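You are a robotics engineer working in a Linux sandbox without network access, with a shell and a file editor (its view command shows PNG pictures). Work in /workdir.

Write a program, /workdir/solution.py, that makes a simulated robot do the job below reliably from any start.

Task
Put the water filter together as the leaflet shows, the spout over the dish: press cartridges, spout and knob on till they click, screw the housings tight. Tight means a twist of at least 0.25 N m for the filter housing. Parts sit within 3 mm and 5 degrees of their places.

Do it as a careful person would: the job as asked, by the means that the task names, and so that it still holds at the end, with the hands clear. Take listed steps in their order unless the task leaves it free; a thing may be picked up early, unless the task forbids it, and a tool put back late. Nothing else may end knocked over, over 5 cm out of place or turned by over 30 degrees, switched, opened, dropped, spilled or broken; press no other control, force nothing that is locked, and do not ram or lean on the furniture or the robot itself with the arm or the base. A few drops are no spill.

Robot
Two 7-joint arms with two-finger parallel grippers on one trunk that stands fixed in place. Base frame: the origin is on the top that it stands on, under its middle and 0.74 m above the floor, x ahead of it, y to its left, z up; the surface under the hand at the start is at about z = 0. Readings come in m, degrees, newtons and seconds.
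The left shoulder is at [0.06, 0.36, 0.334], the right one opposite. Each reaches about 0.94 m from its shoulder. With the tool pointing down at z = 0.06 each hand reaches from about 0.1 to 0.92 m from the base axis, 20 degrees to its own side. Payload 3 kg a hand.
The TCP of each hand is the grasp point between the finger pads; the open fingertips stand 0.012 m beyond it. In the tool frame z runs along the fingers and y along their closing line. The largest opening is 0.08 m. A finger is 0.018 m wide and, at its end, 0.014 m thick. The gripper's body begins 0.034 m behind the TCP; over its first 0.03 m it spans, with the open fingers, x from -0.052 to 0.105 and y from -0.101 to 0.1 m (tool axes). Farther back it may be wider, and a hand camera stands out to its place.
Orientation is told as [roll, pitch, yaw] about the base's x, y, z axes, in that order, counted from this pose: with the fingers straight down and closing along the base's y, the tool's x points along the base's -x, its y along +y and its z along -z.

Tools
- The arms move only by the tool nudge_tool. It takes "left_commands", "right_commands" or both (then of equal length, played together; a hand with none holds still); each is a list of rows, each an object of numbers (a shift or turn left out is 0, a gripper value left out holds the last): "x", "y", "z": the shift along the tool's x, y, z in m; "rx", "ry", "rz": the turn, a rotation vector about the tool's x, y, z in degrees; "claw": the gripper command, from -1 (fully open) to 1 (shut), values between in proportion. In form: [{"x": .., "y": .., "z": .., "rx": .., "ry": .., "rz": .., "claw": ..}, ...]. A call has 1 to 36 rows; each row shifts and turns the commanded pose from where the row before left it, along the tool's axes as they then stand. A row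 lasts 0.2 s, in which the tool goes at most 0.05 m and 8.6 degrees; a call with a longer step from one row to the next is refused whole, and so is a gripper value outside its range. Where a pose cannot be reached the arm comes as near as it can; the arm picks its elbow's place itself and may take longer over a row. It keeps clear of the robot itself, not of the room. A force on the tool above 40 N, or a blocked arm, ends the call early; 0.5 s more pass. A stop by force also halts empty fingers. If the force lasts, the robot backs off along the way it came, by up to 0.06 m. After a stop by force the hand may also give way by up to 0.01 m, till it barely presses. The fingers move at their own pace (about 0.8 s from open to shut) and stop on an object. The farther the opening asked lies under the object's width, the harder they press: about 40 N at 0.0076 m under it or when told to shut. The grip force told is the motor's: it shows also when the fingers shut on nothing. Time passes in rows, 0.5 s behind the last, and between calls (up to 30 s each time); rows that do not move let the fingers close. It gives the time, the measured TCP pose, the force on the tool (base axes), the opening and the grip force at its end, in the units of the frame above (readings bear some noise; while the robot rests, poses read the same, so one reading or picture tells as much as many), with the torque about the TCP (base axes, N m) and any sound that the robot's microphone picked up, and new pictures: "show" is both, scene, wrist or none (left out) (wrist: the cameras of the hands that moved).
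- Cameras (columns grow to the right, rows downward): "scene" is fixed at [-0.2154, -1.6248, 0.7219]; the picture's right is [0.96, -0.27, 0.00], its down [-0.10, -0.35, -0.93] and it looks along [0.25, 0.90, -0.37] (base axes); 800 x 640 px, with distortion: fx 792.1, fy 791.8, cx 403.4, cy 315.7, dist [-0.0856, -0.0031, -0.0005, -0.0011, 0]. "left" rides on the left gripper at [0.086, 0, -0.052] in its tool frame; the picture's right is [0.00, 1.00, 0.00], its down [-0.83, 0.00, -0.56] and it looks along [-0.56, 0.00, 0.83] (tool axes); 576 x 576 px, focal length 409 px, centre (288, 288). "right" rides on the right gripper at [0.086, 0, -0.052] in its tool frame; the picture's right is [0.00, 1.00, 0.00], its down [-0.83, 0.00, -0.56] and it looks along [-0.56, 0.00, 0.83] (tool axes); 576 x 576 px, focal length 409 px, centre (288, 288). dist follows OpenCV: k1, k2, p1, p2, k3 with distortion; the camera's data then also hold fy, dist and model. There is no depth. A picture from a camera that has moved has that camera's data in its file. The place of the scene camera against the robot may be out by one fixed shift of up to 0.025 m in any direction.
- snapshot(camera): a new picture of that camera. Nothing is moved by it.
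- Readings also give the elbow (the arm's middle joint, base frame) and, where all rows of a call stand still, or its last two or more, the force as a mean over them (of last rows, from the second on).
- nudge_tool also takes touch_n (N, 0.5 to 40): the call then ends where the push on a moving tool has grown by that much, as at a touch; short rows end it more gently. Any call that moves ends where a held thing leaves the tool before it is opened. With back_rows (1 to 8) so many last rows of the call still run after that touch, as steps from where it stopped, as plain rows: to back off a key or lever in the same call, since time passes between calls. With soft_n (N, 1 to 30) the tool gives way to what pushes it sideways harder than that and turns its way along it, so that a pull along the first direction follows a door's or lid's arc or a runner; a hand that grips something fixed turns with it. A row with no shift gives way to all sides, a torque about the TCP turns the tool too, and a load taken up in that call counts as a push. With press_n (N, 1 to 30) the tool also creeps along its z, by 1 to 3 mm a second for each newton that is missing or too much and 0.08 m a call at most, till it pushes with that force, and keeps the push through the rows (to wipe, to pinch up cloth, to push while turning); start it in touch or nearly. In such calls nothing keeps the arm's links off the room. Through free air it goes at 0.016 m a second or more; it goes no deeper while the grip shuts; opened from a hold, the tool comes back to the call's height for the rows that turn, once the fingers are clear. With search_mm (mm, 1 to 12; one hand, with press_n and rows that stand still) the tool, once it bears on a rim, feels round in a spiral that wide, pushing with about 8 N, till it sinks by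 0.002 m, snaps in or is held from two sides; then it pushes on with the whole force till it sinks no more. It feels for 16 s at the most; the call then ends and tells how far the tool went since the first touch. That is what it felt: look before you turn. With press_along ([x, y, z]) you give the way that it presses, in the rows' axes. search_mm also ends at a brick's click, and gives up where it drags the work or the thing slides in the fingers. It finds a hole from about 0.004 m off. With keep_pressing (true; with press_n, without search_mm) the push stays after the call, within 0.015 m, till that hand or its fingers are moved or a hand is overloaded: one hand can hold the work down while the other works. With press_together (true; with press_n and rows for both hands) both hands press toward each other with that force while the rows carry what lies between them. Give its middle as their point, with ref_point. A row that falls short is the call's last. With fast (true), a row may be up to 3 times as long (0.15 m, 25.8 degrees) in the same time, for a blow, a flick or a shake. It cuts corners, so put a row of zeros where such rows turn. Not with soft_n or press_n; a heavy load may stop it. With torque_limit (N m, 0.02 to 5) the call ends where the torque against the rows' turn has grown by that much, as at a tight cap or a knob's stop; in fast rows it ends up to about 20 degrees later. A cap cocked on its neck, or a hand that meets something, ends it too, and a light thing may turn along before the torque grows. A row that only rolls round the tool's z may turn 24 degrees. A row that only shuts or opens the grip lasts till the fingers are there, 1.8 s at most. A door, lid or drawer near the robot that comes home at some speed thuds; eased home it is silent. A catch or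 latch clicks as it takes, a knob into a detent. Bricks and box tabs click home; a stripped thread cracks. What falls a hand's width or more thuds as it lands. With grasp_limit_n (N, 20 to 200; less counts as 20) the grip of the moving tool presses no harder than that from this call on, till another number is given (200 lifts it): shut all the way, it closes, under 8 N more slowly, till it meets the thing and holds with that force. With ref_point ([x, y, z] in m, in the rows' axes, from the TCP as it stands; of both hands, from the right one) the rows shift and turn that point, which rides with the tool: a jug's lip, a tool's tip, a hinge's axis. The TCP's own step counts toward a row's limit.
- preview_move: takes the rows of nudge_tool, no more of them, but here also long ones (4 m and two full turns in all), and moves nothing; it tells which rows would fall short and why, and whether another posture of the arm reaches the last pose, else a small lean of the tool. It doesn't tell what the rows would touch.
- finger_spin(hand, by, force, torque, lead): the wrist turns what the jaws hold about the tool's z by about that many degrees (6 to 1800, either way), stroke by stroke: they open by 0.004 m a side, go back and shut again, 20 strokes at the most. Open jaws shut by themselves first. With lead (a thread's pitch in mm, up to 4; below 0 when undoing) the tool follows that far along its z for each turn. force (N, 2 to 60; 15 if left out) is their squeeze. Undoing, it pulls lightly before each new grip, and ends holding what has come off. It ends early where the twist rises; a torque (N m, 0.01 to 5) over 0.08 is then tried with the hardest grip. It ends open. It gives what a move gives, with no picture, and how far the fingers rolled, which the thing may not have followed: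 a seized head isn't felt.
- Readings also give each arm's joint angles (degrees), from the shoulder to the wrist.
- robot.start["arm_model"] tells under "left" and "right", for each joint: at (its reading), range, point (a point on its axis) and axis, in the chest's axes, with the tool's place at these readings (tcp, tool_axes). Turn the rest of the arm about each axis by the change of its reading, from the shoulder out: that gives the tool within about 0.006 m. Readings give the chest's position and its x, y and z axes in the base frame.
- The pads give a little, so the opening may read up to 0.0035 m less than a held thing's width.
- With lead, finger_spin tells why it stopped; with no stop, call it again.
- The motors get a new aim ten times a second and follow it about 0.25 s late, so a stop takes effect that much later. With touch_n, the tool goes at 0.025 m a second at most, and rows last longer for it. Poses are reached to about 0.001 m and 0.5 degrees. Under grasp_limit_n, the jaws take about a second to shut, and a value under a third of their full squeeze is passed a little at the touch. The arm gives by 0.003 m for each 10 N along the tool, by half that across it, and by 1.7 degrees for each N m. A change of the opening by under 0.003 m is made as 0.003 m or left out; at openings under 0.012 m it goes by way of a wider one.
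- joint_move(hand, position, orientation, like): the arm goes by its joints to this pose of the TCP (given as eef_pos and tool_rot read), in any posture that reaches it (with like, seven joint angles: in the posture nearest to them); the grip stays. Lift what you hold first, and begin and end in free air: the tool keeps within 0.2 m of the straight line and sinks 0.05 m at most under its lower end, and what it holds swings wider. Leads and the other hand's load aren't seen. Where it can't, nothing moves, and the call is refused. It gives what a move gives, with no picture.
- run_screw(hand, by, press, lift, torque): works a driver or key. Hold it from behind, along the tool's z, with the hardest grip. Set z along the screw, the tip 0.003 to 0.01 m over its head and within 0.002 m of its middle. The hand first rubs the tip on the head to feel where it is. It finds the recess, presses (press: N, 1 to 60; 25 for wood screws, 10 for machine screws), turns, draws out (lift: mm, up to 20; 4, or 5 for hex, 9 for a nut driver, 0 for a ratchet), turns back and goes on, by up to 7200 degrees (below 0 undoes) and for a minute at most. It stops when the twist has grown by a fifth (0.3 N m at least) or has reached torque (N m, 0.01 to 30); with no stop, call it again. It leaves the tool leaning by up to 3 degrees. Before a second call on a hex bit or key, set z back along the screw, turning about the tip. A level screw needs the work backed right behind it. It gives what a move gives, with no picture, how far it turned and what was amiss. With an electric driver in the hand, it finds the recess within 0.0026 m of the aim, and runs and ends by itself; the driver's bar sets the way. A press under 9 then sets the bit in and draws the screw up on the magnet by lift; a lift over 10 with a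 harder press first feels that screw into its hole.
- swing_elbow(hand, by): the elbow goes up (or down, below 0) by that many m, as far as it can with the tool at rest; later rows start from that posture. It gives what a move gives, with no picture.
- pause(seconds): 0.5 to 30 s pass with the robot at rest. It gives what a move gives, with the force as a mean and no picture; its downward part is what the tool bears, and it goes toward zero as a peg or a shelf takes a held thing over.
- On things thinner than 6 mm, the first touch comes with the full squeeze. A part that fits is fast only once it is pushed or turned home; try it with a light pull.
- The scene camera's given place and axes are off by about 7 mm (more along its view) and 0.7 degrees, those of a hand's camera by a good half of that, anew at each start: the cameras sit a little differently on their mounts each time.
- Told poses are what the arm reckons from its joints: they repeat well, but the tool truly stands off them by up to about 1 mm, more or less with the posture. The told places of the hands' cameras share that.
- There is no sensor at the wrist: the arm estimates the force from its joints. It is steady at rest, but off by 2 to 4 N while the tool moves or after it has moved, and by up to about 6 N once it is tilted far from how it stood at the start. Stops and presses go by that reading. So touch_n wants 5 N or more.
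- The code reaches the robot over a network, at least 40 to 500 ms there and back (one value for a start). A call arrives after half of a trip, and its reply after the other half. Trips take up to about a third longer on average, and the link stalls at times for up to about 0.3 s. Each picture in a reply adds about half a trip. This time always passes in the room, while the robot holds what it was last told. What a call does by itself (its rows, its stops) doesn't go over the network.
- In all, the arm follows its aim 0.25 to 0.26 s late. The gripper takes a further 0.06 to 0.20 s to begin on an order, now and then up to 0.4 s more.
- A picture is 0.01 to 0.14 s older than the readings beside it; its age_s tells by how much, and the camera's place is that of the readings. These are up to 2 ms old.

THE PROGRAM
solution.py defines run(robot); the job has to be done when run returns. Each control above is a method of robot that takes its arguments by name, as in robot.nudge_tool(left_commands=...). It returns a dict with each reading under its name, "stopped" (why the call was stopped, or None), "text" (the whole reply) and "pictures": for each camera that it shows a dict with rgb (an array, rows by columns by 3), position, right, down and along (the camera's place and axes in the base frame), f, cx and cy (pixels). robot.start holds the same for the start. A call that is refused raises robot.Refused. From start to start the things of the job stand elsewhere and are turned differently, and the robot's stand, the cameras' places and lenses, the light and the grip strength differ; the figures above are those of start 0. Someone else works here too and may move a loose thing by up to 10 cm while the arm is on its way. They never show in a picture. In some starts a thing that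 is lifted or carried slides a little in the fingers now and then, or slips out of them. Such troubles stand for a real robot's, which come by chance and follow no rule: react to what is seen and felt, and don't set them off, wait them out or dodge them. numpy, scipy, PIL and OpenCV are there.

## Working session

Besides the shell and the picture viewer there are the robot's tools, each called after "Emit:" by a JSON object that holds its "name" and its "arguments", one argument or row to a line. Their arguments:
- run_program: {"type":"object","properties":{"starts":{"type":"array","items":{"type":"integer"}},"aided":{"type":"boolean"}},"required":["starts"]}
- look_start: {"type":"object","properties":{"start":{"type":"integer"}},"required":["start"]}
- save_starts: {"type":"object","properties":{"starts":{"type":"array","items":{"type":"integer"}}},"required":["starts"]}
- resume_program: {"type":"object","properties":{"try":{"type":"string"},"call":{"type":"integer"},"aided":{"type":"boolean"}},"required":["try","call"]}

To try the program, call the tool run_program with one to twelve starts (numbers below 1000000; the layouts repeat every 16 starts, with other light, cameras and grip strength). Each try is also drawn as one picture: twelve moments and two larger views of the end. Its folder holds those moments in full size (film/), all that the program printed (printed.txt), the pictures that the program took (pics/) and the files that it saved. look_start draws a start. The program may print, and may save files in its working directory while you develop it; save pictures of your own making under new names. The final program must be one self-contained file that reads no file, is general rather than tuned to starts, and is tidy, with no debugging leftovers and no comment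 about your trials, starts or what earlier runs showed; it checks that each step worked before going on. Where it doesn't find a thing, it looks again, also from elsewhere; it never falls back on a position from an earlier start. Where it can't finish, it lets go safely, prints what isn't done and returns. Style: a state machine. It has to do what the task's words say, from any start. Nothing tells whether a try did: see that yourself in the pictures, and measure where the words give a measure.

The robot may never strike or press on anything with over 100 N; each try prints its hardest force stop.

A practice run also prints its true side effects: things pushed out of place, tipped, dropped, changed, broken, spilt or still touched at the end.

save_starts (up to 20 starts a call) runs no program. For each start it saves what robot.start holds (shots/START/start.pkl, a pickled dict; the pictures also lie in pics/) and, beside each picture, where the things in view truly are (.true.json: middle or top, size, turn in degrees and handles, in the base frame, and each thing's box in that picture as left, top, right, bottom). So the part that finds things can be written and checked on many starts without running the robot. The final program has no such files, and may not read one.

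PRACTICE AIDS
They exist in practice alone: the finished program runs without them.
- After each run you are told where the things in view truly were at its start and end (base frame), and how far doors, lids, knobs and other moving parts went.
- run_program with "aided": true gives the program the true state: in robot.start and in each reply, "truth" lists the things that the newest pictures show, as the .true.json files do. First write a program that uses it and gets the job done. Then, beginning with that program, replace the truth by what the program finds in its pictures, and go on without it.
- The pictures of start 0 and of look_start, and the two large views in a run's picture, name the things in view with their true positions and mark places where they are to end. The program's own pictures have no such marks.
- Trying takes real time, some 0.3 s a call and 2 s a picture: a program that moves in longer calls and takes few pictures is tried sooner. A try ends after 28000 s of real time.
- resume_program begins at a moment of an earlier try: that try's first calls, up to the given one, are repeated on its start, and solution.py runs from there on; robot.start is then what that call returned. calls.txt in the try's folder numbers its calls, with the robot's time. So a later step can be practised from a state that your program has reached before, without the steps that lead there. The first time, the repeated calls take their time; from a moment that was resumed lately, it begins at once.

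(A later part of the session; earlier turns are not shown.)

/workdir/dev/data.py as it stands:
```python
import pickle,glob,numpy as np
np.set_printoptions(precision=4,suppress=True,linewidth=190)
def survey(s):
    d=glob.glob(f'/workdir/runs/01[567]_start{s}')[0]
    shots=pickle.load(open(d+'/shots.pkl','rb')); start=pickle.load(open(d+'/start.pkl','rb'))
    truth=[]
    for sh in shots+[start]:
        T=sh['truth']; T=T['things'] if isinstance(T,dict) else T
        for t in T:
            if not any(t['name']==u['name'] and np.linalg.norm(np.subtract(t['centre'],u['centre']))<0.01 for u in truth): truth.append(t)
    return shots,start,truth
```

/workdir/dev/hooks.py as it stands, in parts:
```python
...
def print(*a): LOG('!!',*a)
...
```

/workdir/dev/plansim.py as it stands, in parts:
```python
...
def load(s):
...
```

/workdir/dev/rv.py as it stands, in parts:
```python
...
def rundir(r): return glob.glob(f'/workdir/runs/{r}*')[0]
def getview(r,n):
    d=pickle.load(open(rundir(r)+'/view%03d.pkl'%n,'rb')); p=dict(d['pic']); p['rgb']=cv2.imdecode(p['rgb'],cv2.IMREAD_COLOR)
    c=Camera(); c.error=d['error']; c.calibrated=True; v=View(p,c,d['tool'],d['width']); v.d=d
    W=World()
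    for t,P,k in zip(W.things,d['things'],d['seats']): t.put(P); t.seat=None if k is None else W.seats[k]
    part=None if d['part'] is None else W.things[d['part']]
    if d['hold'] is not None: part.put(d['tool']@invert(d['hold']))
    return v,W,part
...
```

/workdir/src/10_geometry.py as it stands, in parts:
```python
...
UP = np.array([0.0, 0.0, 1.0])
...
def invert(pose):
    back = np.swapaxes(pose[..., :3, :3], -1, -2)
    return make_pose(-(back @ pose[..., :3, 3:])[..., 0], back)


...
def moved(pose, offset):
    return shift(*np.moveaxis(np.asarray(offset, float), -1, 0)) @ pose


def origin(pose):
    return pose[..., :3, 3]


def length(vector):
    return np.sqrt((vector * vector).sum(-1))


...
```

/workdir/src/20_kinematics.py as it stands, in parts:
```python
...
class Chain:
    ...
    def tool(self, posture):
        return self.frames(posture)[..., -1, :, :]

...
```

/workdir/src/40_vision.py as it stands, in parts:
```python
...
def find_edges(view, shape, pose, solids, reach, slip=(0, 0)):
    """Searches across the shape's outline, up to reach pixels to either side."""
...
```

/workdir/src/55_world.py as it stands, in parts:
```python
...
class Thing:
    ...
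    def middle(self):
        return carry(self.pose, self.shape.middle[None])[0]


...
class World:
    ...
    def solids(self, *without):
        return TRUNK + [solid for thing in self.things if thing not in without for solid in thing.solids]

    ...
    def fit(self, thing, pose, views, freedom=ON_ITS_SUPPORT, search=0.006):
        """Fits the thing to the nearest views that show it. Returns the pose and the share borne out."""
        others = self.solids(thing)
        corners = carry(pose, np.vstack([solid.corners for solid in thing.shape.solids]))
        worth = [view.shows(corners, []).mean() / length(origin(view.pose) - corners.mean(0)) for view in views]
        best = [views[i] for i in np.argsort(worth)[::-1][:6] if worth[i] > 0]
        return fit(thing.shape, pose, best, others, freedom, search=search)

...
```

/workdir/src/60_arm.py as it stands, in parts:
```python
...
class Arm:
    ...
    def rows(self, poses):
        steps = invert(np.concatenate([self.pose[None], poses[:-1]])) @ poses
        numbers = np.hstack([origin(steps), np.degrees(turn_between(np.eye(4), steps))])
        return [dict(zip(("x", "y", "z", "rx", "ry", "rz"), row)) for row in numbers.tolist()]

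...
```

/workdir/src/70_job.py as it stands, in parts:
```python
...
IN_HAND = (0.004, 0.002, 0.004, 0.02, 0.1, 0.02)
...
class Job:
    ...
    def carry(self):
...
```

```bash
cd /workdir && cut -c1-170 runs/022_start4/log.txt | tail -n +14 | grep -v 'orient\|width'
```

```text
   INJECTED
   feel off (0.3 -0.8 1.5)
   v26 check d(-0.1 -2.1 15.6) turn 23 sup 0.95 truth-fit (0.6 0.1 -1.6)
!! Setback: the seal ring isn't on its seat
PLAN 166s left seal ring at [ 0.367 -0.052  0.05 ] grip z16 tilt 0 -> seat
   v27 fit seal  d(0.3 0.0 -0.0) rot[0 0 0] sup 0.95 truth-fit (0.3 0.0 -1.6)
   v28 fit seal  d(-2.4 0.5 5.2) rot[ 1 -5  0] sup 0.25 truth-fit (2.2 1.9 -1.9)
   feel off (0.5 -0.5 0.4)
   v29 check d(0.1 0.4 6.1) turn 9 sup 0.96 truth-fit (0.4 -0.5 -1.1)
!! Setback: the seal ring isn't on its seat
PLAN 187s tamp left seal ring at [ 0.368 -0.05   0.04 ]
   v30 fit seal  d(0.3 -0.2 -0.0) rot[0 0 2] sup 0.95 truth-fit (0.1 -0.3 -1.1)
   feel off (-0.3 0.2 0.4)
   v31 check d(-0.2 0.8 0.0) turn 0 sup 0.97 truth-fit (0.7 0.1 0.0)
PLAN 201s left seal ring at [ 0.075 -0.099  0.004] grip z16 tilt 0 -> seat
   v32 fit seal  d(0.7 0.7 0.0) rot[0 0 0] sup 0.94 truth-fit (0.6 -0.0 -0.0)
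   v33 fit seal  d(-0.6 -0.7 -0.2) rot[0 0 0] sup 0.97 truth-fit (0.6 -1.3 -0.6)
   INJECTED
   feel off (-0.1 -0.5 1.6)
   v34 check d(2.0 -0.6 15.5) turn 19 sup 0.94 truth-fit (0.5 -0.4 -1.5)
!! Setback: the seal ring isn't on its seat
PLAN 227s left seal ring at [0.37  0.119 0.05 ] grip z16 tilt 0 -> seat
   v35 fit seal  d(0.1 0.4 -0.0) rot[0 0 2] sup 0.92 truth-fit (0.4 -0.8 -1.5)
   v36 fit seal  d(-0.6 0.2 1.9) rot[ 0 -9  0] sup 0.44 truth-fit (-0.3 0.8 -3.1)
!! Setback: the seal ring has slid in the fingers
   v37 fit seal  d(-0.3 0.3 -0.1) rot[ 0 -2  0] sup 0.58 truth-fit (-1.3 0.3 -3.5)
   feel off (0.2 -0.7 -0.0)
   v38 check d(0.6 0.6 0.0) turn 0 sup 0.93 truth-fit (-0.1 -0.6 0.0)
PLAN 253s left green cartridge at [0.213 0.109 0.017] grip z55 tilt 75 -> up
   v39 fit green d(0.4 0.3 0.0) rot[0 0 0] sup 0.97 truth-fit (1.3 -0.4 -0.0)
   v40 fit green d(-0.3 0.2 -1.2) rot[0 0 0] sup 0.61 truth-fit (-1.1 -1.2 0.5)
   feel off (-0.1 -0.8 5.2)
   v41 check d(0.0 -0.5 -0.0) turn 1 sup 0.78 truth-fit (-1.0 -1.6 0.5)
PLAN 291s right green cartridge at [0.19  0.06  0.042] grip z52 tilt 0 -> seat
   v42 fit green d(-0.9 -1.7 -0.0) rot[0 0 1] sup 0.98 truth-fit (-0.1 0.2 0.5)
   v43 fit green d(0.5 -0.0 -1.0) rot[0 0 0] sup 0.86 truth-fit (0.6 -0.0 -0.4)
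   feel off (0.6 -0.0 16.0)
   press 15  h 4.6 
   heard: snap
   press 22  h 0.6 
PLAN 336s left housing at [0.508 0.282 0.028] grip z82 tilt 90 -> lie
   v44 fit housi d(0.6 0.2 0.0) rot[0 0 1] sup 0.41 truth-fit (0.1 -0.1 -0.0)
   v45 fit housi d(-2.0 0.3 2.4) rot[0 1 0] sup 0.76 truth-fit (-2.2 0.4 2.0)
   feel off (1.1 0.6 5.3)
   v46 check d(-2.7 0.5 3.8) turn 2 sup 0.64 truth-fit (1.7 -0.6 -3.8)
PLAN 376s left black cartridge at [0.367 0.274 0.017] grip z30 tilt 60 -> up
   v47 fit black d(-0.0 -0.2 0.0) rot[0 0 0] sup 0.94 truth-fit (0.8 -0.4 -0.0)
   v48 fit black d(-0.9 0.1 -0.2) rot[0 1 0] sup 0.55 truth-fit (0.2 0.5 0.8)
   feel off (0.0 0.2 5.3)
   v49 check d(-0.5 -0.9 -0.0) turn 0 sup 0.84 truth-fit (0.5 0.8 0.5)
PLAN 407s left black cartridge at [0.429 0.319 0.042] grip z52 tilt 0 -> seat
   v50 fit black d(-0.2 1.3 -0.0) rot[0 0 0] sup 0.87 truth-fit (0.7 -0.5 0.5)
   v51 fit black d(-0.4 -0.1 -1.1) rot[ 0 -2  0] sup 0.87 truth-fit (1.0 -0.8 -1.3)
   feel off (0.3 -0.3 12.3)
   press 15  h 6.3 
   heard: snap
   press 22  h 1.8 
PLAN 438s right white cartridge at [0.053 0.146 0.017] grip z55 tilt 105 -> lie
   v52 fit white d(1.2 -0.5 0.0) rot[0 0 0] sup 0.95 truth-fit (0.8 -0.3 -0.0)
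   v53 fit white d(-0.5 0.2 3.1) rot[ 0  4 -1] sup 0.79 truth-fit (2.2 -0.3 2.7)
   feel off (0.0 -0.3 5.8)
   v54 check d(1.9 -0.8 0.0) turn 1 sup 0.97 truth-fit (1.1 -0.2 -0.0)
PLAN 485s right white cartridge at [0.192 0.059 0.017] grip z55 tilt 75 -> up
!! Setback: the way is out of reach
RECOVER
LOOK_AGAIN
PLAN 519s right white cartridge at [0.193 0.059 0.017] grip z55 tilt 75 -> up
!! Setback: the way is out of reach
RECOVER
PLAN 533s right white cartridge at [0.193 0.059 0.017] grip z55 tilt 75 -> up
!! Setback: the way is out of reach
RECOVER
PLAN 538s right white cartridge at [0.193 0.059 0.017] grip z69 tilt 60 -> lie
   v58 fit white d(-0.1 -0.1 -0.0) rot[0 0 0] sup 0.97 truth-fit (0.5 0.5 -0.0)
   v59 fit white d(0.2 -0.7 -0.9) rot[ 0 -2  0] sup 1.00 truth-fit (0.9 0.2 -0.2)
   feel off (-0.6 1.1 8.0)
   v60 check d(0.6 -1.5 0.0) turn 0 sup 0.79 truth-fit (0.4 0.5 -0.0)
PLAN 574s right white cartridge at [0.491 0.299 0.017] grip z69 tilt 60 -> up
   hop err 2.0
   v61 fit white d(1.4 -0.3 -0.0) rot[0 0 0] sup 0.63 truth-fit (-1.0 0.8 0.0)
   v62 fit white d(-0.3 -0.3 2.0) rot[ 0 -1  0] sup 0.55 truth-fit (-0.1 0.3 2.0)
   feel off (0.1 0.2 4.4)
   v63 check d(4.6 -4.8 -0.0) turn 0 sup 0.99 truth-fit (0.4 0.8 0.5)
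PLAN 610s right white cartridge at [0.195 0.055 0.042] grip z52 tilt 0 -> seat
   v64 fit white d(0.2 -0.8 -0.0) rot[0 0 1] sup 0.46 truth-fit (0.3 1.6 0.5)
   v65 fit white d(-1.1 -0.2 -1.0) rot[ 0 -1  0] sup 0.27 truth-fit (-0.1 0.3 -0.7)
   feel off (-0.6 -0.5 14.7)
   press 15  h 5.7 
   heard: snap
   press 22  h 1.4 
PLAN 640s right housing at [0.253 0.257 0.028] grip z82 tilt 60 -> up
   v66 fit housi d(0.4 -0.5 0.0) rot[0 0 0] sup 0.52 truth-fit (0.2 0.4 -0.0)
   v67 fit housi d(-0.3 -0.1 -3.5) rot[ 0 -1  0] sup 0.91 truth-fit (-1.7 2.0 -1.7)
   feel off (1.1 0.5 8.6)
   v68 check d(-0.7 1.3 -0.0) turn 0 sup 0.66 truth-fit (-0.3 0.7 0.0)
PLAN 677s right housing at [0.389 0.301 0.049] grip z92 tilt 0 -> seat
   v69 fit housi d(-0.1 -0.3 -0.0) rot[0 0 0] sup 0.47 truth-fit (-0.2 1.0 0.0)
   v70 fit housi d(0.9 0.3 -0.4) rot[ 0 -2  0] sup 0.87 truth-fit (-0.8 2.1 -0.8)
   feel off (1.4 -2.2 10.8)
   stopped: the twist at the wrist rose to the torque asked for
   screwed h 0.8 ['fingers rolled: 872.0']
PLAN 774s left housing at [0.547 0.441 0.032] grip z82 tilt 60 -> up
   hop err 3.0
   v71 fit housi d(-1.9 0.2 -0.0) rot[0 0 0] sup 0.44 truth-fit (3.6 -0.8 -3.8)
   v72 fit housi d(-2.8 -0.2 4.5) rot[ 0 -1  0] sup 0.94 truth-fit (-0.5 0.5 0.8)
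   feel off (1.9 -0.6 5.4)
   stopped: stopped in row 2 (left hand): the arm was blocked (hand on something outside); the commanded pose is now the measured one
!! Setback: stopped in row 2 (left hand): the arm was blocked (hand on something outside); the commanded pose is now the measured one
RECOVER
LOOK_AGAIN
PLAN 840s left housing at [0.55  0.441 0.049] grip z92 tilt 0 -> seat
   v76 fit housi d(0.3 -0.2 0.0) rot[0 0 0] sup 0.49 truth-fit (0.3 0.5 -0.0)
   v77 fit housi d(1.8 -0.0 -1.5) rot[ 0 -2  0] sup 0.71 truth-fit (1.7 0.9 -1.3)
   feel off (-1.2 -1.0 11.8)
   stopped: the twist at the wrist rose to the torque asked for
   screwed h 1.8 ['fingers rolled: 892.0']
PLAN 931s right housing at [0.242 0.378 0.028] grip z16 tilt 105 -> lie
   hop err 0.0
   hop err 2.0
   v78 fit housi d(0.5 -0.4 0.0) rot[0 0 0] sup 0.60 truth-fit (-0.0 0.1 -0.0)
   v79 fit housi d(0.3 -0.4 0.5) rot[0 0 0] sup 0.85 truth-fit (-0.7 -0.2 -0.2)
   feel off (0.2 0.4 6.0)
   v80 check d(-1.5 -2.8 1.9) turn 1 sup 0.96 truth-fit (-1.5 1.8 -1.9)
PLAN 973s left housing at [0.428 0.317 0.03 ] grip z82 tilt 60 -> up
   stopped: stopped in row 21 (right hand): the force on the tool passed its limit at 40 N (the readings are from after the stop); the commanded pose is now the measured 
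!! Setback: stopped in row 21 (right hand): the force on the tool passed its limit at 40 N (the readings are from after the stop); the commanded pose is now the measured 
RECOVER
PLAN 980s left housing at [0.428 0.317 0.03 ] grip z82 tilt 60 -> up
   stopped: stopped in row 4 (right hand): the force on the tool passed its limit at 46 N (the readings are from after the stop); the commanded pose is now the measured o
!! Setback: stopped in row 4 (right hand): the force on the tool passed its limit at 46 N (the readings are from after the stop); the commanded pose is now the measured o
RECOVER
PLAN 984s left housing at [0.428 0.317 0.03 ] grip z82 tilt 60 -> up
   stopped: stopped in row 4 (right hand): the force on the tool passed its limit at 40 N (the readings are from after the stop); the commanded pose is now the measured o
!! Setback: stopped in row 4 (right hand): the force on the tool passed its limit at 40 N (the readings are from after the stop); the commanded pose is now the measured o
RECOVER
PLAN 988s left housing at [0.428 0.317 0.03 ] grip z82 tilt 60 -> up
   stopped: stopped in row 5 (right hand): the force on the tool passed its limit at 40 N (the readings are from after the stop); the commanded pose is now the measured o
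!! Setback: stopped in row 5 (right hand): the force on the tool passed its limit at 40 N (the readings are from after the stop); the commanded pose is now the measured o
RECOVER
PLAN 992s left housing at [0.428 0.317 0.03 ] grip z82 tilt 60 -> up
   v81 fit housi d(-1.0 2.2 -0.0) rot[0 0 0] sup 0.50 truth-fit (-0.5 -0.4 -1.9)
   v82 fit housi d(0.2 0.2 -1.8) rot[ 0 -2  0] sup 0.97 truth-fit (-4.1 -0.1 -2.1)
   feel off (-0.0 -0.1 8.2)
   v83 check d(2.0 0.1 2.4) turn 1 sup 0.74 truth-fit (-5.0 -0.2 -2.4)
PLAN 1038s left housing at [0.432 0.3   0.051] grip z92 tilt 0 -> seat
   hop err 2.0
   v84 fit housi d(-3.1 0.3 0.0) rot[0 0 0] sup 0.63 truth-fit (-1.9 -0.5 -2.4)
   v85 fit housi d(-0.0 -0.5 1.3) rot[ 0 -2  0] sup 0.76 truth-fit (-1.7 -1.2 -1.9)
   stopped: stopped in row 29 (left hand): the force on the tool passed its limit at 40 N (the readings are from after the stop); the commanded pose is now the measured o
   feel off (1.6 0.4 12.0)
   stopped: the twist at the wrist rose to the torque asked for
   screwed h 4.3 ['fingers rolled: 894.0']
PLAN 1145s left dish at [ 0.196 -0.263  0.01 ] grip z24 tilt 20 -> seat
   v86 fit dish d(-0.2 -0.0 -0.0) rot[0 0 0] sup 0.59 truth-fit (1.1 0.7 0.0)
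   v87 fit dish d(-1.4 0.2 -0.5) rot[0 0 0] sup 0.89 truth-fit (1.1 -1.4 -0.8)
   feel off (0.5 -0.5 12.3)
   stopped: stopped in row 8 (left hand): it sank and bears again, or is held from two sides; the commanded pose is now the measured one
   press 10 {'search_mm': 4} h 0.4 1.0, 0.0, 0.0], [0.0, 1.0, 0.0], [0.0, 0.0, 1.0]] hardest press of base, trunk or arm so far: 34 N stops so far: 6, the hardest at 46 N
   v88 check d(0.3 0.1 0.0) turn 0 sup 0.68 truth-fit (1.2 -1.2 0.0)
PLAN 1178s left spout at [ 0.068 -0.202  0.01 ] grip z20 tilt 110 -> lie
!! Setback: the way is out of reach
LEAVE
!! Not done: a spout isn't fitted.
!! Not done: a knob isn't fitted.
END clock 1193 real 981
```

```bash
cd /workdir && python3 dev/rv.py 022_start1 71 72 73 74 79 49 && echo ok
```

```text
ok
```

View /workdir/v/a.png

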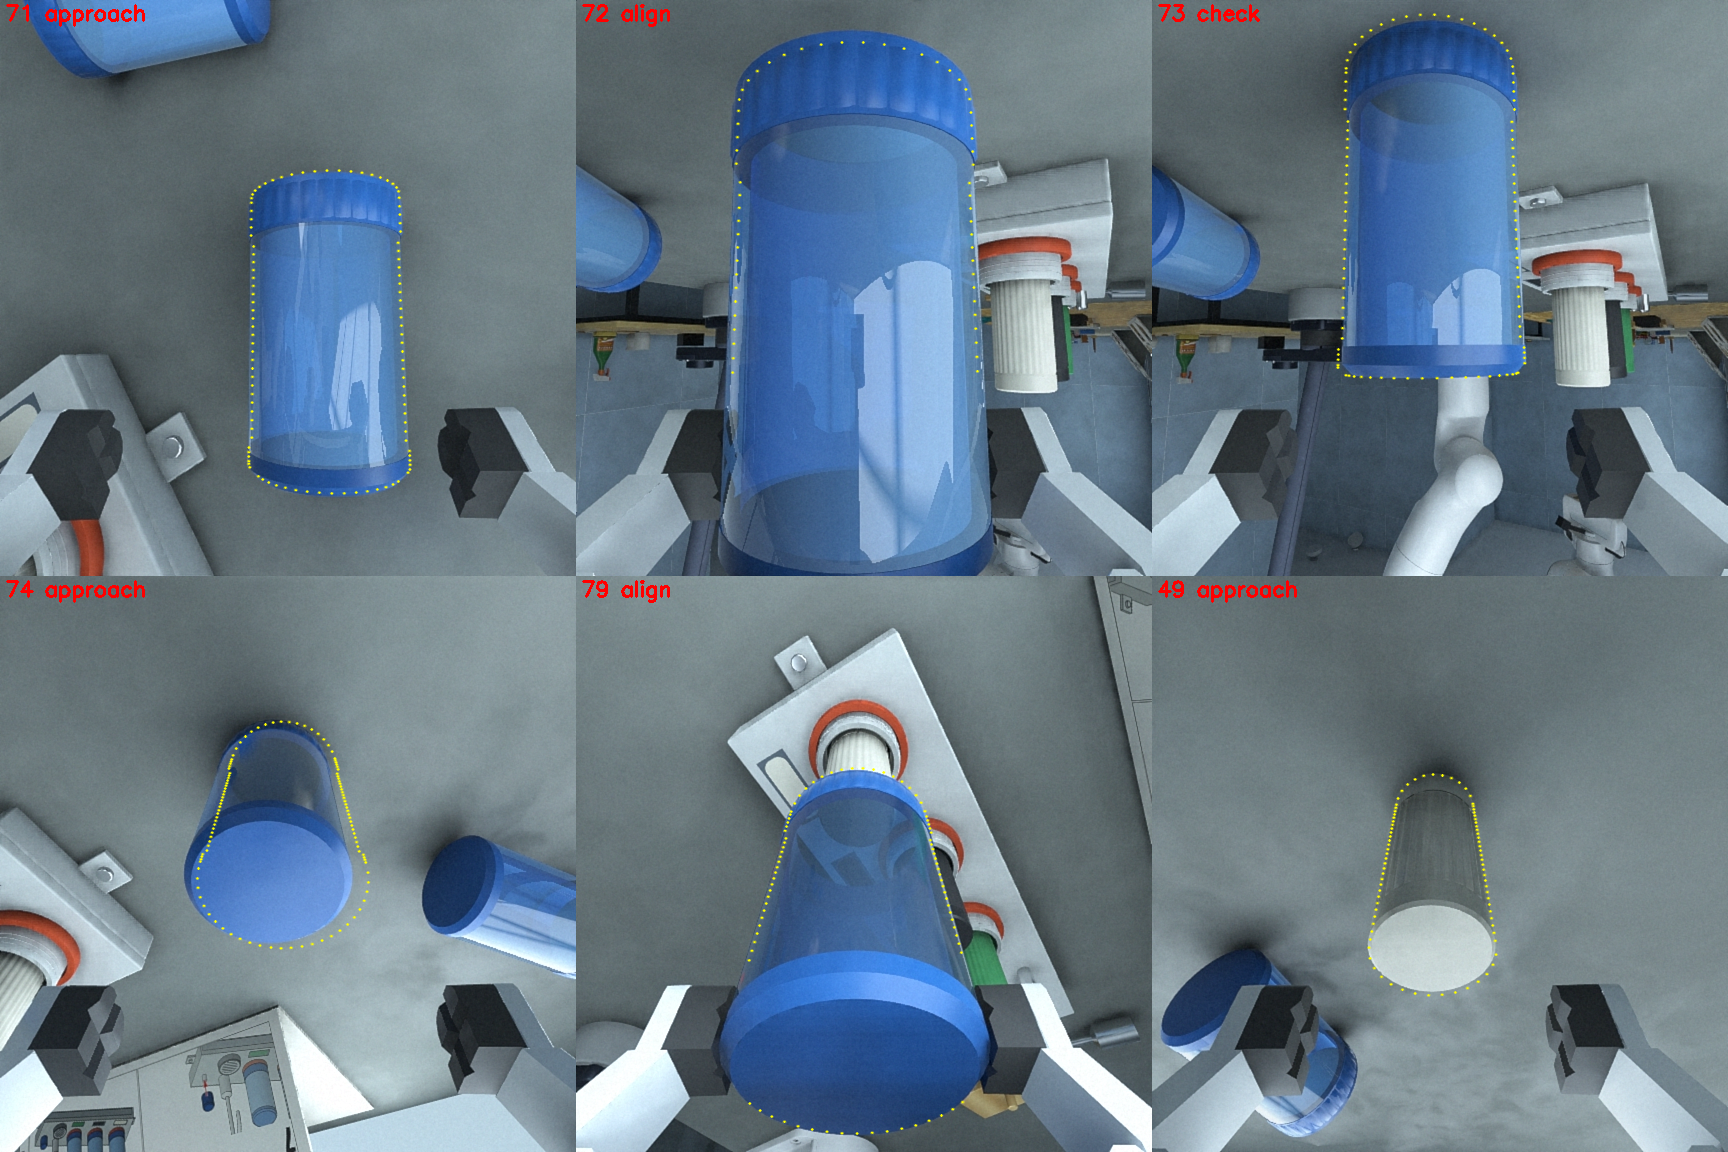

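```bash
cd /workdir && python3 - <<'P'
import sys; sys.path.insert(0,'/workdir/dev')
from rv import *
v,W,part=getview('022_start1',72)
for t in v.d['truth']: print({k:(np.round(x,4).tolist() if isinstance(x,(list,float)) else x) for k,x in t.items()})
ims=[]
for n,(x,y,w) in ((72,(140,10,290)),(73,(170,0,230)),(73,(170,250,230)),(71,(220,150,200)),(71,(220,360,200)),(74,(160,130,230))):
    v,W,part=getview('022_start1',n); im=v.rgb[...,::-1][y:y+w*2//3,x:x+w]; ims.append(cv2.resize(im,(750,500),interpolation=cv2.INTER_CUBIC))
cv2.imwrite('v/a.png',np.vstack([np.hstack(ims[i:i+2]) for i in (0,2,4)]))
P
```

```text
{'name': 'seal ring', 'centre': [0.418, 0.084, 0.034], 'size': [0.059, 0.059, 0.008], 'yaw': 87.0, 'tilt': 0, 'foot_top_z': [0.03, 0.038]}
{'name': 'seal ring', 'centre': [0.418, 0.17, 0.034], 'size': [0.059, 0.059, 0.008], 'yaw': -2.0, 'tilt': 0, 'foot_top_z': [0.03, 0.038]}
{'name': 'seal ring', 'centre': [0.418, 0.0, 0.034], 'size': [0.059, 0.059, 0.008], 'yaw': -34.0, 'tilt': 0, 'foot_top_z': [0.03, 0.038]}
{'name': 'drip dish', 'centre': [0.188, -0.243, 0.01], 'size': [0.056, 0.056, 0.02], 'yaw': -17.0, 'tilt': 0, 'foot_top_z': [0.0, 0.02]}
{'name': 'sediment cartridge', 'centre': [0.418, 0.17, 0.073], 'size': [0.034, 0.034, 0.085], 'yaw': 30.0, 'tilt': 0, 'foot_top_z': [0.03, 0.115]}
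{'name': 'filter housing', 'centre': [0.54, 0.433, 0.028], 'size': [0.056, 0.056, 0.098], 'yaw': 37.0, 'tilt': 90, 'foot_top_z': [0.0, 0.056]}
{'name': 'carbon cartridge', 'centre': [0.419, 0.084, 0.073], 'size': [0.034, 0.034, 0.085], 'yaw': -36.0, 'tilt': 2, 'foot_top_z': [0.03, 0.116]}
{'name': 'filter housing', 'centre': [0.231, 0.337, 0.028], 'size': [0.056, 0.056, 0.098], 'yaw': -122.0, 'tilt': 90, 'foot_top_z': [0.0, 0.056]}
{'name': 'mineral cartridge', 'centre': [0.418, 0.0, 0.073], 'size': [0.034, 0.034, 0.085], 'yaw': -69.0, 'tilt': 0, 'foot_top_z': [0.03, 0.115]}
{'name': 'filter housing', 'centre': [0.409, 0.351, 0.082], 'size': [0.056, 0.056, 0.098], 'yaw': 75.0, 'tilt': 0, 'foot_top_z': [0.033, 0.132]}
{'name': 'spout', 'centre': [0.441, -0.259, 0.016], 'size': [0.026, 0.073, 0.15], 'yaw': 103.0, 'tilt': 93, 'foot_top_z': [-0.01, 0.043]}
{'name': 'tap knob', 'centre': [0.274, 0.018, 0.013], 'size': [0.029, 0.029, 0.026], 'yaw': 118.0, 'tilt': 0, 'foot_top_z': [0.0, 0.026]}
{'name': 'leaflet', 'centre': [0.669, 0.04, 0.133], 'size': [0.42, 0.193, 0.265], 'yaw': -90.0, 'tilt': 0, 'foot_top_z': [0.0, 0.265]}
```

View /workdir/v/a.png

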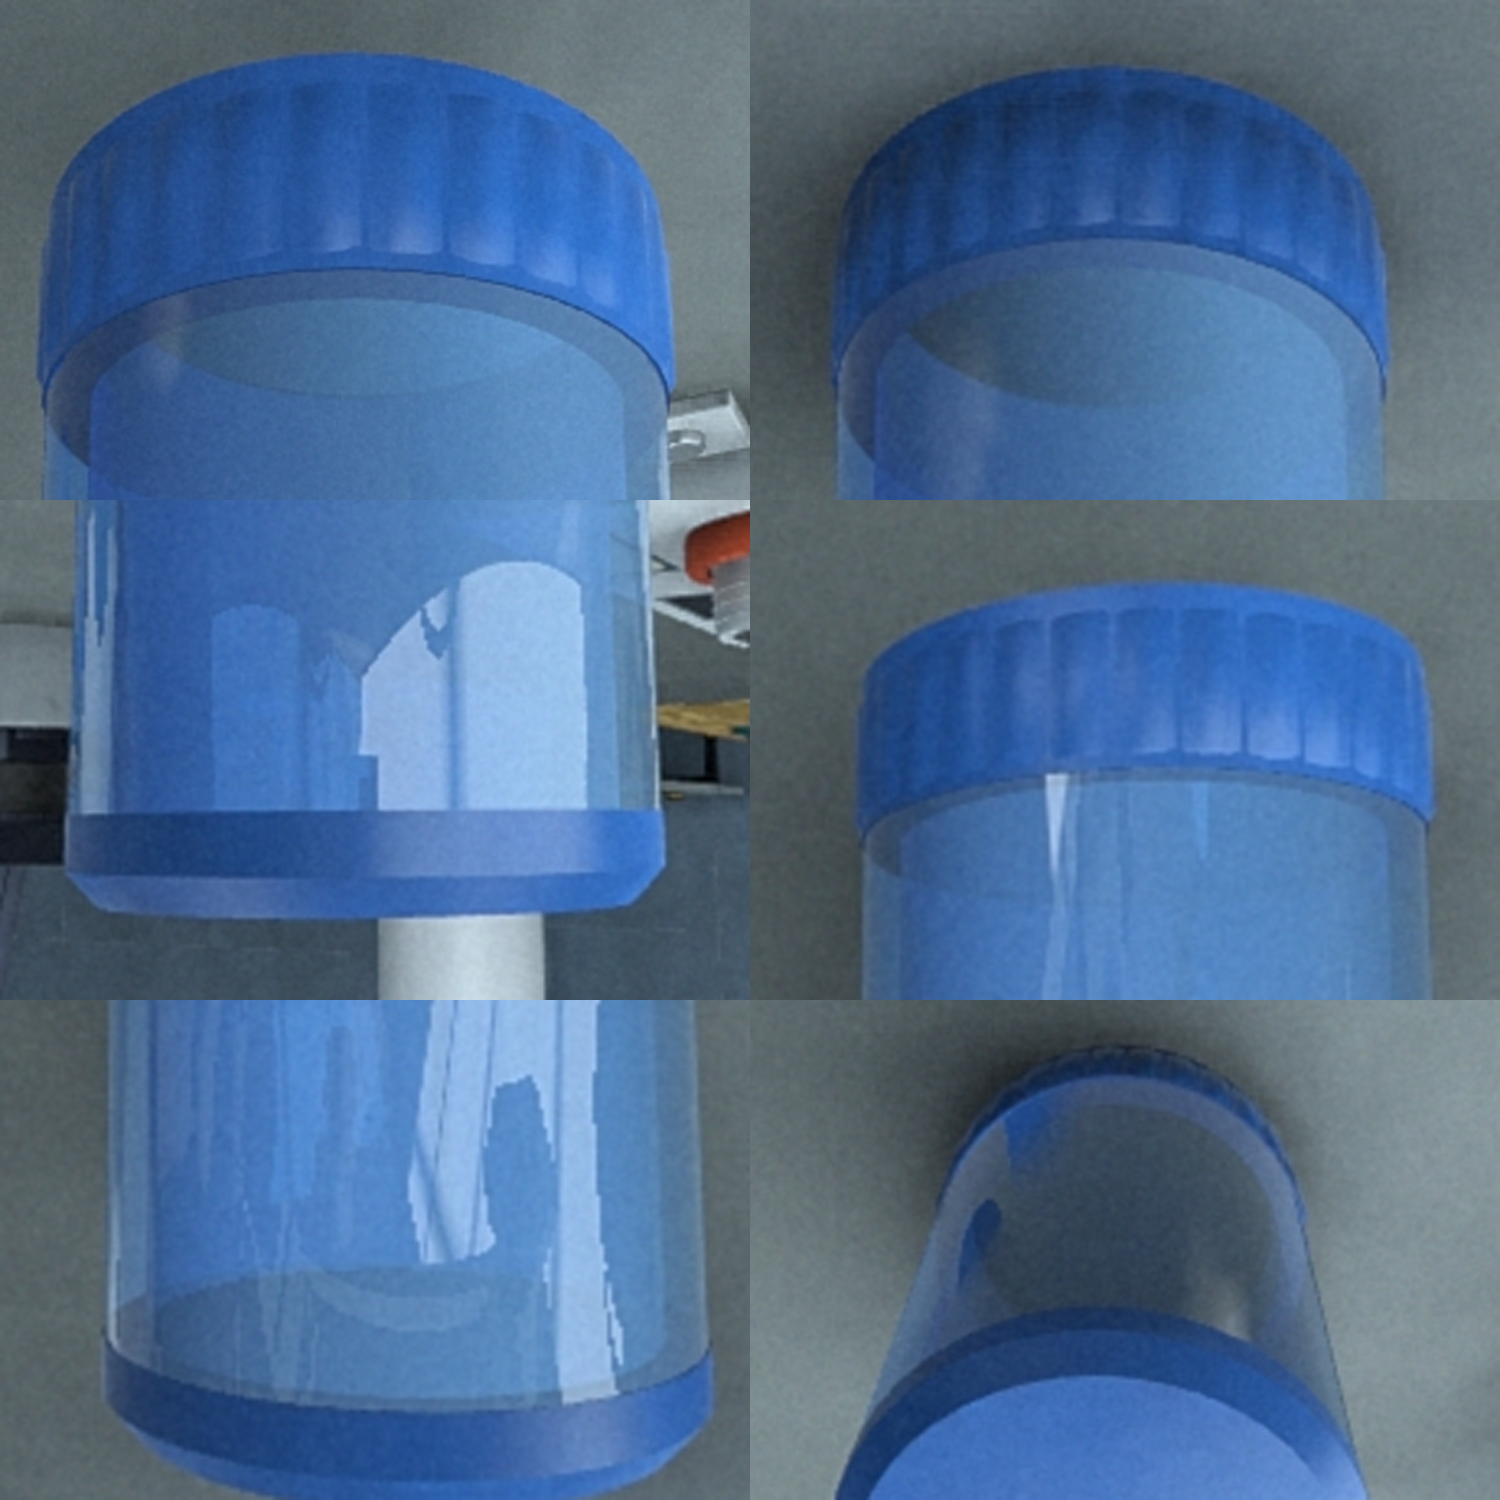

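```bash
cd /workdir && cat > dev/prof.py <<'E'
import sys; sys.path.insert(0,'/workdir/dev')
from rv import *
from collections import defaultdict
def cases(runs,name,states):
    for r in runs:
        for f in sorted(glob.glob(rundir(r)+'/view*.pkl')):
            n=int(f[-7:-4]); d=pickle.load(open(f,'rb'))
            if d['state'] not in states or d['part'] is None or name not in World().things[d['part']].shape.name: continue
            v,W,part=getview(r,n)
            if part.pose is None: continue
            c=part.middle; t=min(d['truth'],key=lambda t: length(np.array(t['centre'])-c)) if d['truth'] else None
            yield r,n,v,W,part,t
if __name__=='__main__':
    name=sys.argv[1]; runs=[os.path.basename(p) for a in sys.argv[2:] for p in sorted(glob.glob(f'/workdir/runs/{a}*'))]; G=defaultdict(list); rows=defaultdict(list)
    for r,n,v,W,part,t in cases(runs,name,('approach','check','align')):
        sh=part.shape; st=v.d['state']; P=part.pose
        if length(np.array(t['centre'])-part.middle)>0.012: continue
        if st=='align': P,s=fit(sh,P,[v],[],IN_HAND,v.tool); F=v.tool[:3,:3]
        else:
            P=moved(P,(t['centre'][2]-part.middle[2])*UP*(abs(t['centre'][2]-part.middle[2])>0.0012)); P,s=W.fit(part,P,[v]); F=v.tool[:3,:3]
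            e=find_edges(v,sh,P,W.solids(part),4); L=carry(invert(P),e.points); sc=length(e.points-origin(v.pose))/v.focal*1000
            if isinstance(sh,Round):
              for l,o,f,k in zip(L,e.offsets,e.found,sc):
                d=length(sh.profile-[np.hypot(*l[:2]),l[2]]); i=d.argmin()
                G[('up' if abs(P[2,2])>.8 else 'lie',)+(('rim',i) if d[i]<1e-5 else ('flank',int(np.searchsorted(sh.profile[:,1],l[2]))-1))].append((o*k,f))
        rows[st,'up' if abs(P[2,2])>.8 else 'lie',round(np.degrees(np.arccos(-v.tool[2,2]))/45)*45].append([*((np.array(t['centre'])-carry(P,sh.middle[None])[0])@F*1000),s,n])
    for k in sorted(G):
        a=np.array(G[k]); g=a[a[:,1]>.5,0]; print(k,len(a),'found %.2f'%a[:,1].mean(),'off',np.percentile(g,[25,50,75]).round(2) if len(g) else '')
    for k in sorted(rows):
        a=np.array(rows[k]); print(k,len(a),'mean',a[:,:3].mean(0).round(1),'sd',a[:,:3].std(0).round(1),'sup min %.2f (v%d) mean %.2f'%(a[:,3].min(),a[a[:,3].argmin(),4],a[:,3].mean()))
E
grep -n "import" dev/lib.py; for s in housing white black green dish; do echo $s; python3 dev/prof.py $s 022; done
```

```text
1:import sys,glob,os
3:from data import *
26:    import pickle
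housing
('lie', 'flank', 1) 100 found 0.90 off [0.26 0.69 0.89]
('lie', 'flank', 3) 480 found 0.89 off [0.7  0.9  1.11]
('lie', 'flank', 5) 80 found 0.98 off [0.13 0.28 0.46]
('lie', 'rim', np.int64(1)) 208 found 0.97 off [-0.02  0.07  0.22]
('lie', 'rim', np.int64(6)) 108 found 0.97 off [-0.25 -0.01  0.29]
('lie', 'rim', np.int64(7)) 109 found 1.00 off [-0.01  0.17  0.26]
('up', 'flank', 1) 130 found 0.96 off [0.53 0.83 0.93]
('up', 'flank', 3) 624 found 0.95 off [0.37 0.84 1.05]
('up', 'flank', 5) 104 found 0.99 off [-0.26  0.    0.11]
('up', 'rim', np.int64(1)) 224 found 0.98 off [-0.34 -0.14  0.04]
('up', 'rim', np.int64(6)) 204 found 0.94 off [-0.16  0.05  0.19]
('up', 'rim', np.int64(7)) 116 found 0.98 off [-0.24  0.08  0.26]
('align', 'lie', 0) 2 mean [ 1.   0.2 -0.9] sd [1.3 0.4 1.1] sup min 0.76 (v45) mean 0.81
('align', 'up', 0) 6 mean [-2.  -0.   1.3] sd [0.3 0.5 0.3] sup min 0.71 (v77) mean 0.79
('align', 'up', 45) 6 mean [-0.4 -0.2  3.6] sd [0.9 0.3 1.6] sup min 0.91 (v67) mean 0.96
('approach', 'lie', 0) 2 mean [-0.1 -0.1  0. ] sd [0. 0. 0.] sup min 0.41 (v44) mean 0.51
('approach', 'lie', 45) 6 mean [0.  0.3 0.2] sd [0.3 0.5 0.3] sup min 0.45 (v89) mean 0.50
('approach', 'up', 0) 8 mean [-0.2 -0.4  0. ] sd [1.2 0.6 0. ] sup min 0.33 (v84) mean 0.45
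('check', 'lie', 0) 2 mean [-0.  -0.6  0.1] sd [0.6 0.3 0.1] sup min 0.43 (v46) mean 0.48
('check', 'up', 45) 5 mean [-0.9  0.1  1.2] sd [0.4 0.2 0.4] sup min 0.45 (v83) mean 0.57
white
('lie', 'flank', 1) 336 found 0.96 off [0.08 0.14 0.19]
('lie', 'rim', np.int64(1)) 77 found 1.00 off [-0.52 -0.27 -0.08]
('lie', 'rim', np.int64(2)) 79 found 0.86 off [-0.41 -0.22 -0.06]
('up', 'flank', 1) 280 found 0.48 off [-0.03  0.02  0.07]
('up', 'rim', np.int64(1)) 56 found 0.66 off [-0.92 -0.48 -0.25]
('up', 'rim', np.int64(2)) 79 found 0.82 off [-0.36 -0.11 -0.03]
('align', 'lie', 0) 1 mean [ 1.3 -0.9 -3.1] sd [0. 0. 0.] sup min 0.79 (v53) mean 0.79
('align', 'lie', 45) 1 mean [0.7 0.  0.6] sd [0. 0. 0.] sup min 1.00 (v59) mean 1.00
('align', 'up', 0) 2 mean [ 0.2 -0.3  1.4] sd [0.4 0.5 0.7] sup min 0.27 (v65) mean 0.51
('align', 'up', 45) 2 mean [ 1.2  0.4 -0.5] sd [0.5 0.2 0.7] sup min 0.45 (v47) mean 0.50
('approach', 'lie', 0) 1 mean [ 0.9 -0.  -0.2] sd [0. 0. 0.] sup min 0.95 (v52) mean 0.95
('approach', 'lie', 45) 3 mean [0.1 0.2 0. ] sd [0.5 0.7 0.3] sup min 0.63 (v61) mean 0.84
('approach', 'up', 0) 3 mean [-0.6 -0.1 -0.5] sd [0.8 0.5 0. ] sup min 0.21 (v49) mean 0.45
('check', 'lie', 0) 1 mean [ 1.  -0.4 -0.3] sd [0. 0. 0.] sup min 0.97 (v54) mean 0.97
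('check', 'lie', 45) 1 mean [ 0.4 -0.3  0.3] sd [0. 0. 0.] sup min 0.79 (v60) mean 0.79
('check', 'up', 45) 2 mean [ 0.6 -1.5 -0. ] sd [0.7 2.1 1.2] sup min 0.05 (v63) mean 0.46
black
('lie', 'flank', 1) 224 found 1.00 off [0.07 0.16 0.22]
('lie', 'rim', np.int64(1)) 48 found 0.77 off [-0.6  -0.32 -0.12]
('lie', 'rim', np.int64(2)) 60 found 0.95 off [-0.15 -0.01  0.04]
('up', 'flank', 1) 224 found 0.99 off [-0.04  0.01  0.04]
('up', 'rim', np.int64(1)) 43 found 1.00 off [-0.55 -0.47 -0.36]
('up', 'rim', np.int64(2)) 65 found 0.93 off [-0.46 -0.31 -0.17]
('align', 'lie', 0) 1 mean [ 1.2 -0.2 -0.2] sd [0. 0. 0.] sup min 0.88 (v64) mean 0.88
('align', 'up', 0) 2 mean [-0.6  0.1  1.6] sd [0.6 0.4 0.3] sup min 0.87 (v70) mean 0.87
('align', 'up', 45) 2 mean [1.2 0.5 0.4] sd [0.3 0.2 0.4] sup min 0.55 (v48) mean 0.58
('approach', 'lie', 0) 1 mean [-0.1 -0.3 -0. ] sd [0. 0. 0.] sup min 0.83 (v63) mean 0.83
('approach', 'lie', 45) 2 mean [ 0.3  0.3 -0.2] sd [0.6 0.5 0.3] sup min 0.85 (v66) mean 0.89
('approach', 'up', 0) 2 mean [-0.1  0.2 -0.5] sd [0.8 0.1 0. ] sup min 0.87 (v50) mean 0.88
('check', 'lie', 0) 1 mean [ 0.2 -0.5 -0. ] sd [0. 0. 0.] sup min 0.87 (v65) mean 0.87
('check', 'up', 45) 2 mean [1.1 0.5 0.8] sd [0.3 0.3 0.5] sup min 0.84 (v49) mean 0.88
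green
('lie', 'flank', 1) 224 found 0.91 off [0.08 0.17 0.22]
('lie', 'rim', np.int64(1)) 54 found 0.79 off [-0.5  -0.33 -0.08]
('lie', 'rim', np.int64(2)) 51 found 0.94 off [-0.42 -0.24 -0.1 ]
('up', 'flank', 1) 224 found 0.81 off [-0.05  0.01  0.04]
('up', 'rim', np.int64(1)) 47 found 0.59 off [-0.79 -0.52 -0.24]
('up', 'rim', np.int64(2)) 58 found 0.95 off [-0.48 -0.18 -0.05]
('align', 'lie', 0) 1 mean [ 0.3 -0.3  0.7] sd [0. 0. 0.] sup min 0.78 (v56) mean 0.78
('align', 'up', 0) 2 mean [0.3 0.1 0.8] sd [0.1 0.4 0.4] sup min 0.81 (v62) mean 0.83
('align', 'up', 45) 1 mean [0.  0.1 1.9] sd [0. 0. 0.] sup min 0.73 (v59) mean 0.73
('align', 'up', 90) 1 mean [ 0.9 -0.1  1.5] sd [0. 0. 0.] sup min 0.61 (v40) mean 0.61
('approach', 'lie', 0) 2 mean [ 0.9 -0.  -0.2] sd [0.4 0.1 0.2] sup min 0.72 (v55) mean 0.84
('approach', 'lie', 45) 1 mean [0.1 0.2 0.1] sd [0. 0. 0.] sup min 0.83 (v58) mean 0.83
('approach', 'up', 0) 2 mean [-0.2 -0.  -0.5] sd [0.3 0.2 0. ] sup min 0.70 (v61) mean 0.84
('check', 'lie', 0) 1 mean [-0.   0.1  0. ] sd [0. 0. 0.] sup min 0.85 (v57) mean 0.85
('check', 'up', 45) 1 mean [-1.   0.4  0.3] sd [0. 0. 0.] sup min 0.64 (v60) mean 0.64
('check', 'up', 90) 1 mean [ 1.1 -0.4  2. ] sd [0. 0. 0.] sup min 0.57 (v41) mean 0.57
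dish
('up', 'flank', 1) 40 found 0.67 off [0.17 0.44 0.54]
('up', 'flank', 2) 26 found 1.00 off [-0.    0.03  0.05]
('up', 'flank', 4) 334 found 0.91 off [-0.03  0.01  0.04]
('up', 'rim', np.int64(1)) 36 found 0.12 off 
('up', 'rim', np.int64(2)) 45 found 0.53 off [-0.58  0.19  0.25]
('up', 'rim', np.int64(3)) 61 found 0.90 off [-1.08 -0.93 -0.03]
('align', 'up', 0) 2 mean [ 1.8 -0.7 -0.5] sd [0.1 0.4 0.6] sup min 0.78 (v95) mean 0.83
('approach', 'up', 0) 2 mean [ 0.6  0.3 -0.2] sd [0.5 0.3 0.2] sup min 0.59 (v86) mean 0.60
('check', 'up', 0) 2 mean [ 0.9  0.3 -0.4] sd [0.6 0.7 0.2] sup min 0.68 (v88) mean 0.76
```

```bash
cd /workdir && python3 dev/rv.py 022_start1 94 95 96 97 98 99 && echo ok
```

```text
ok
```

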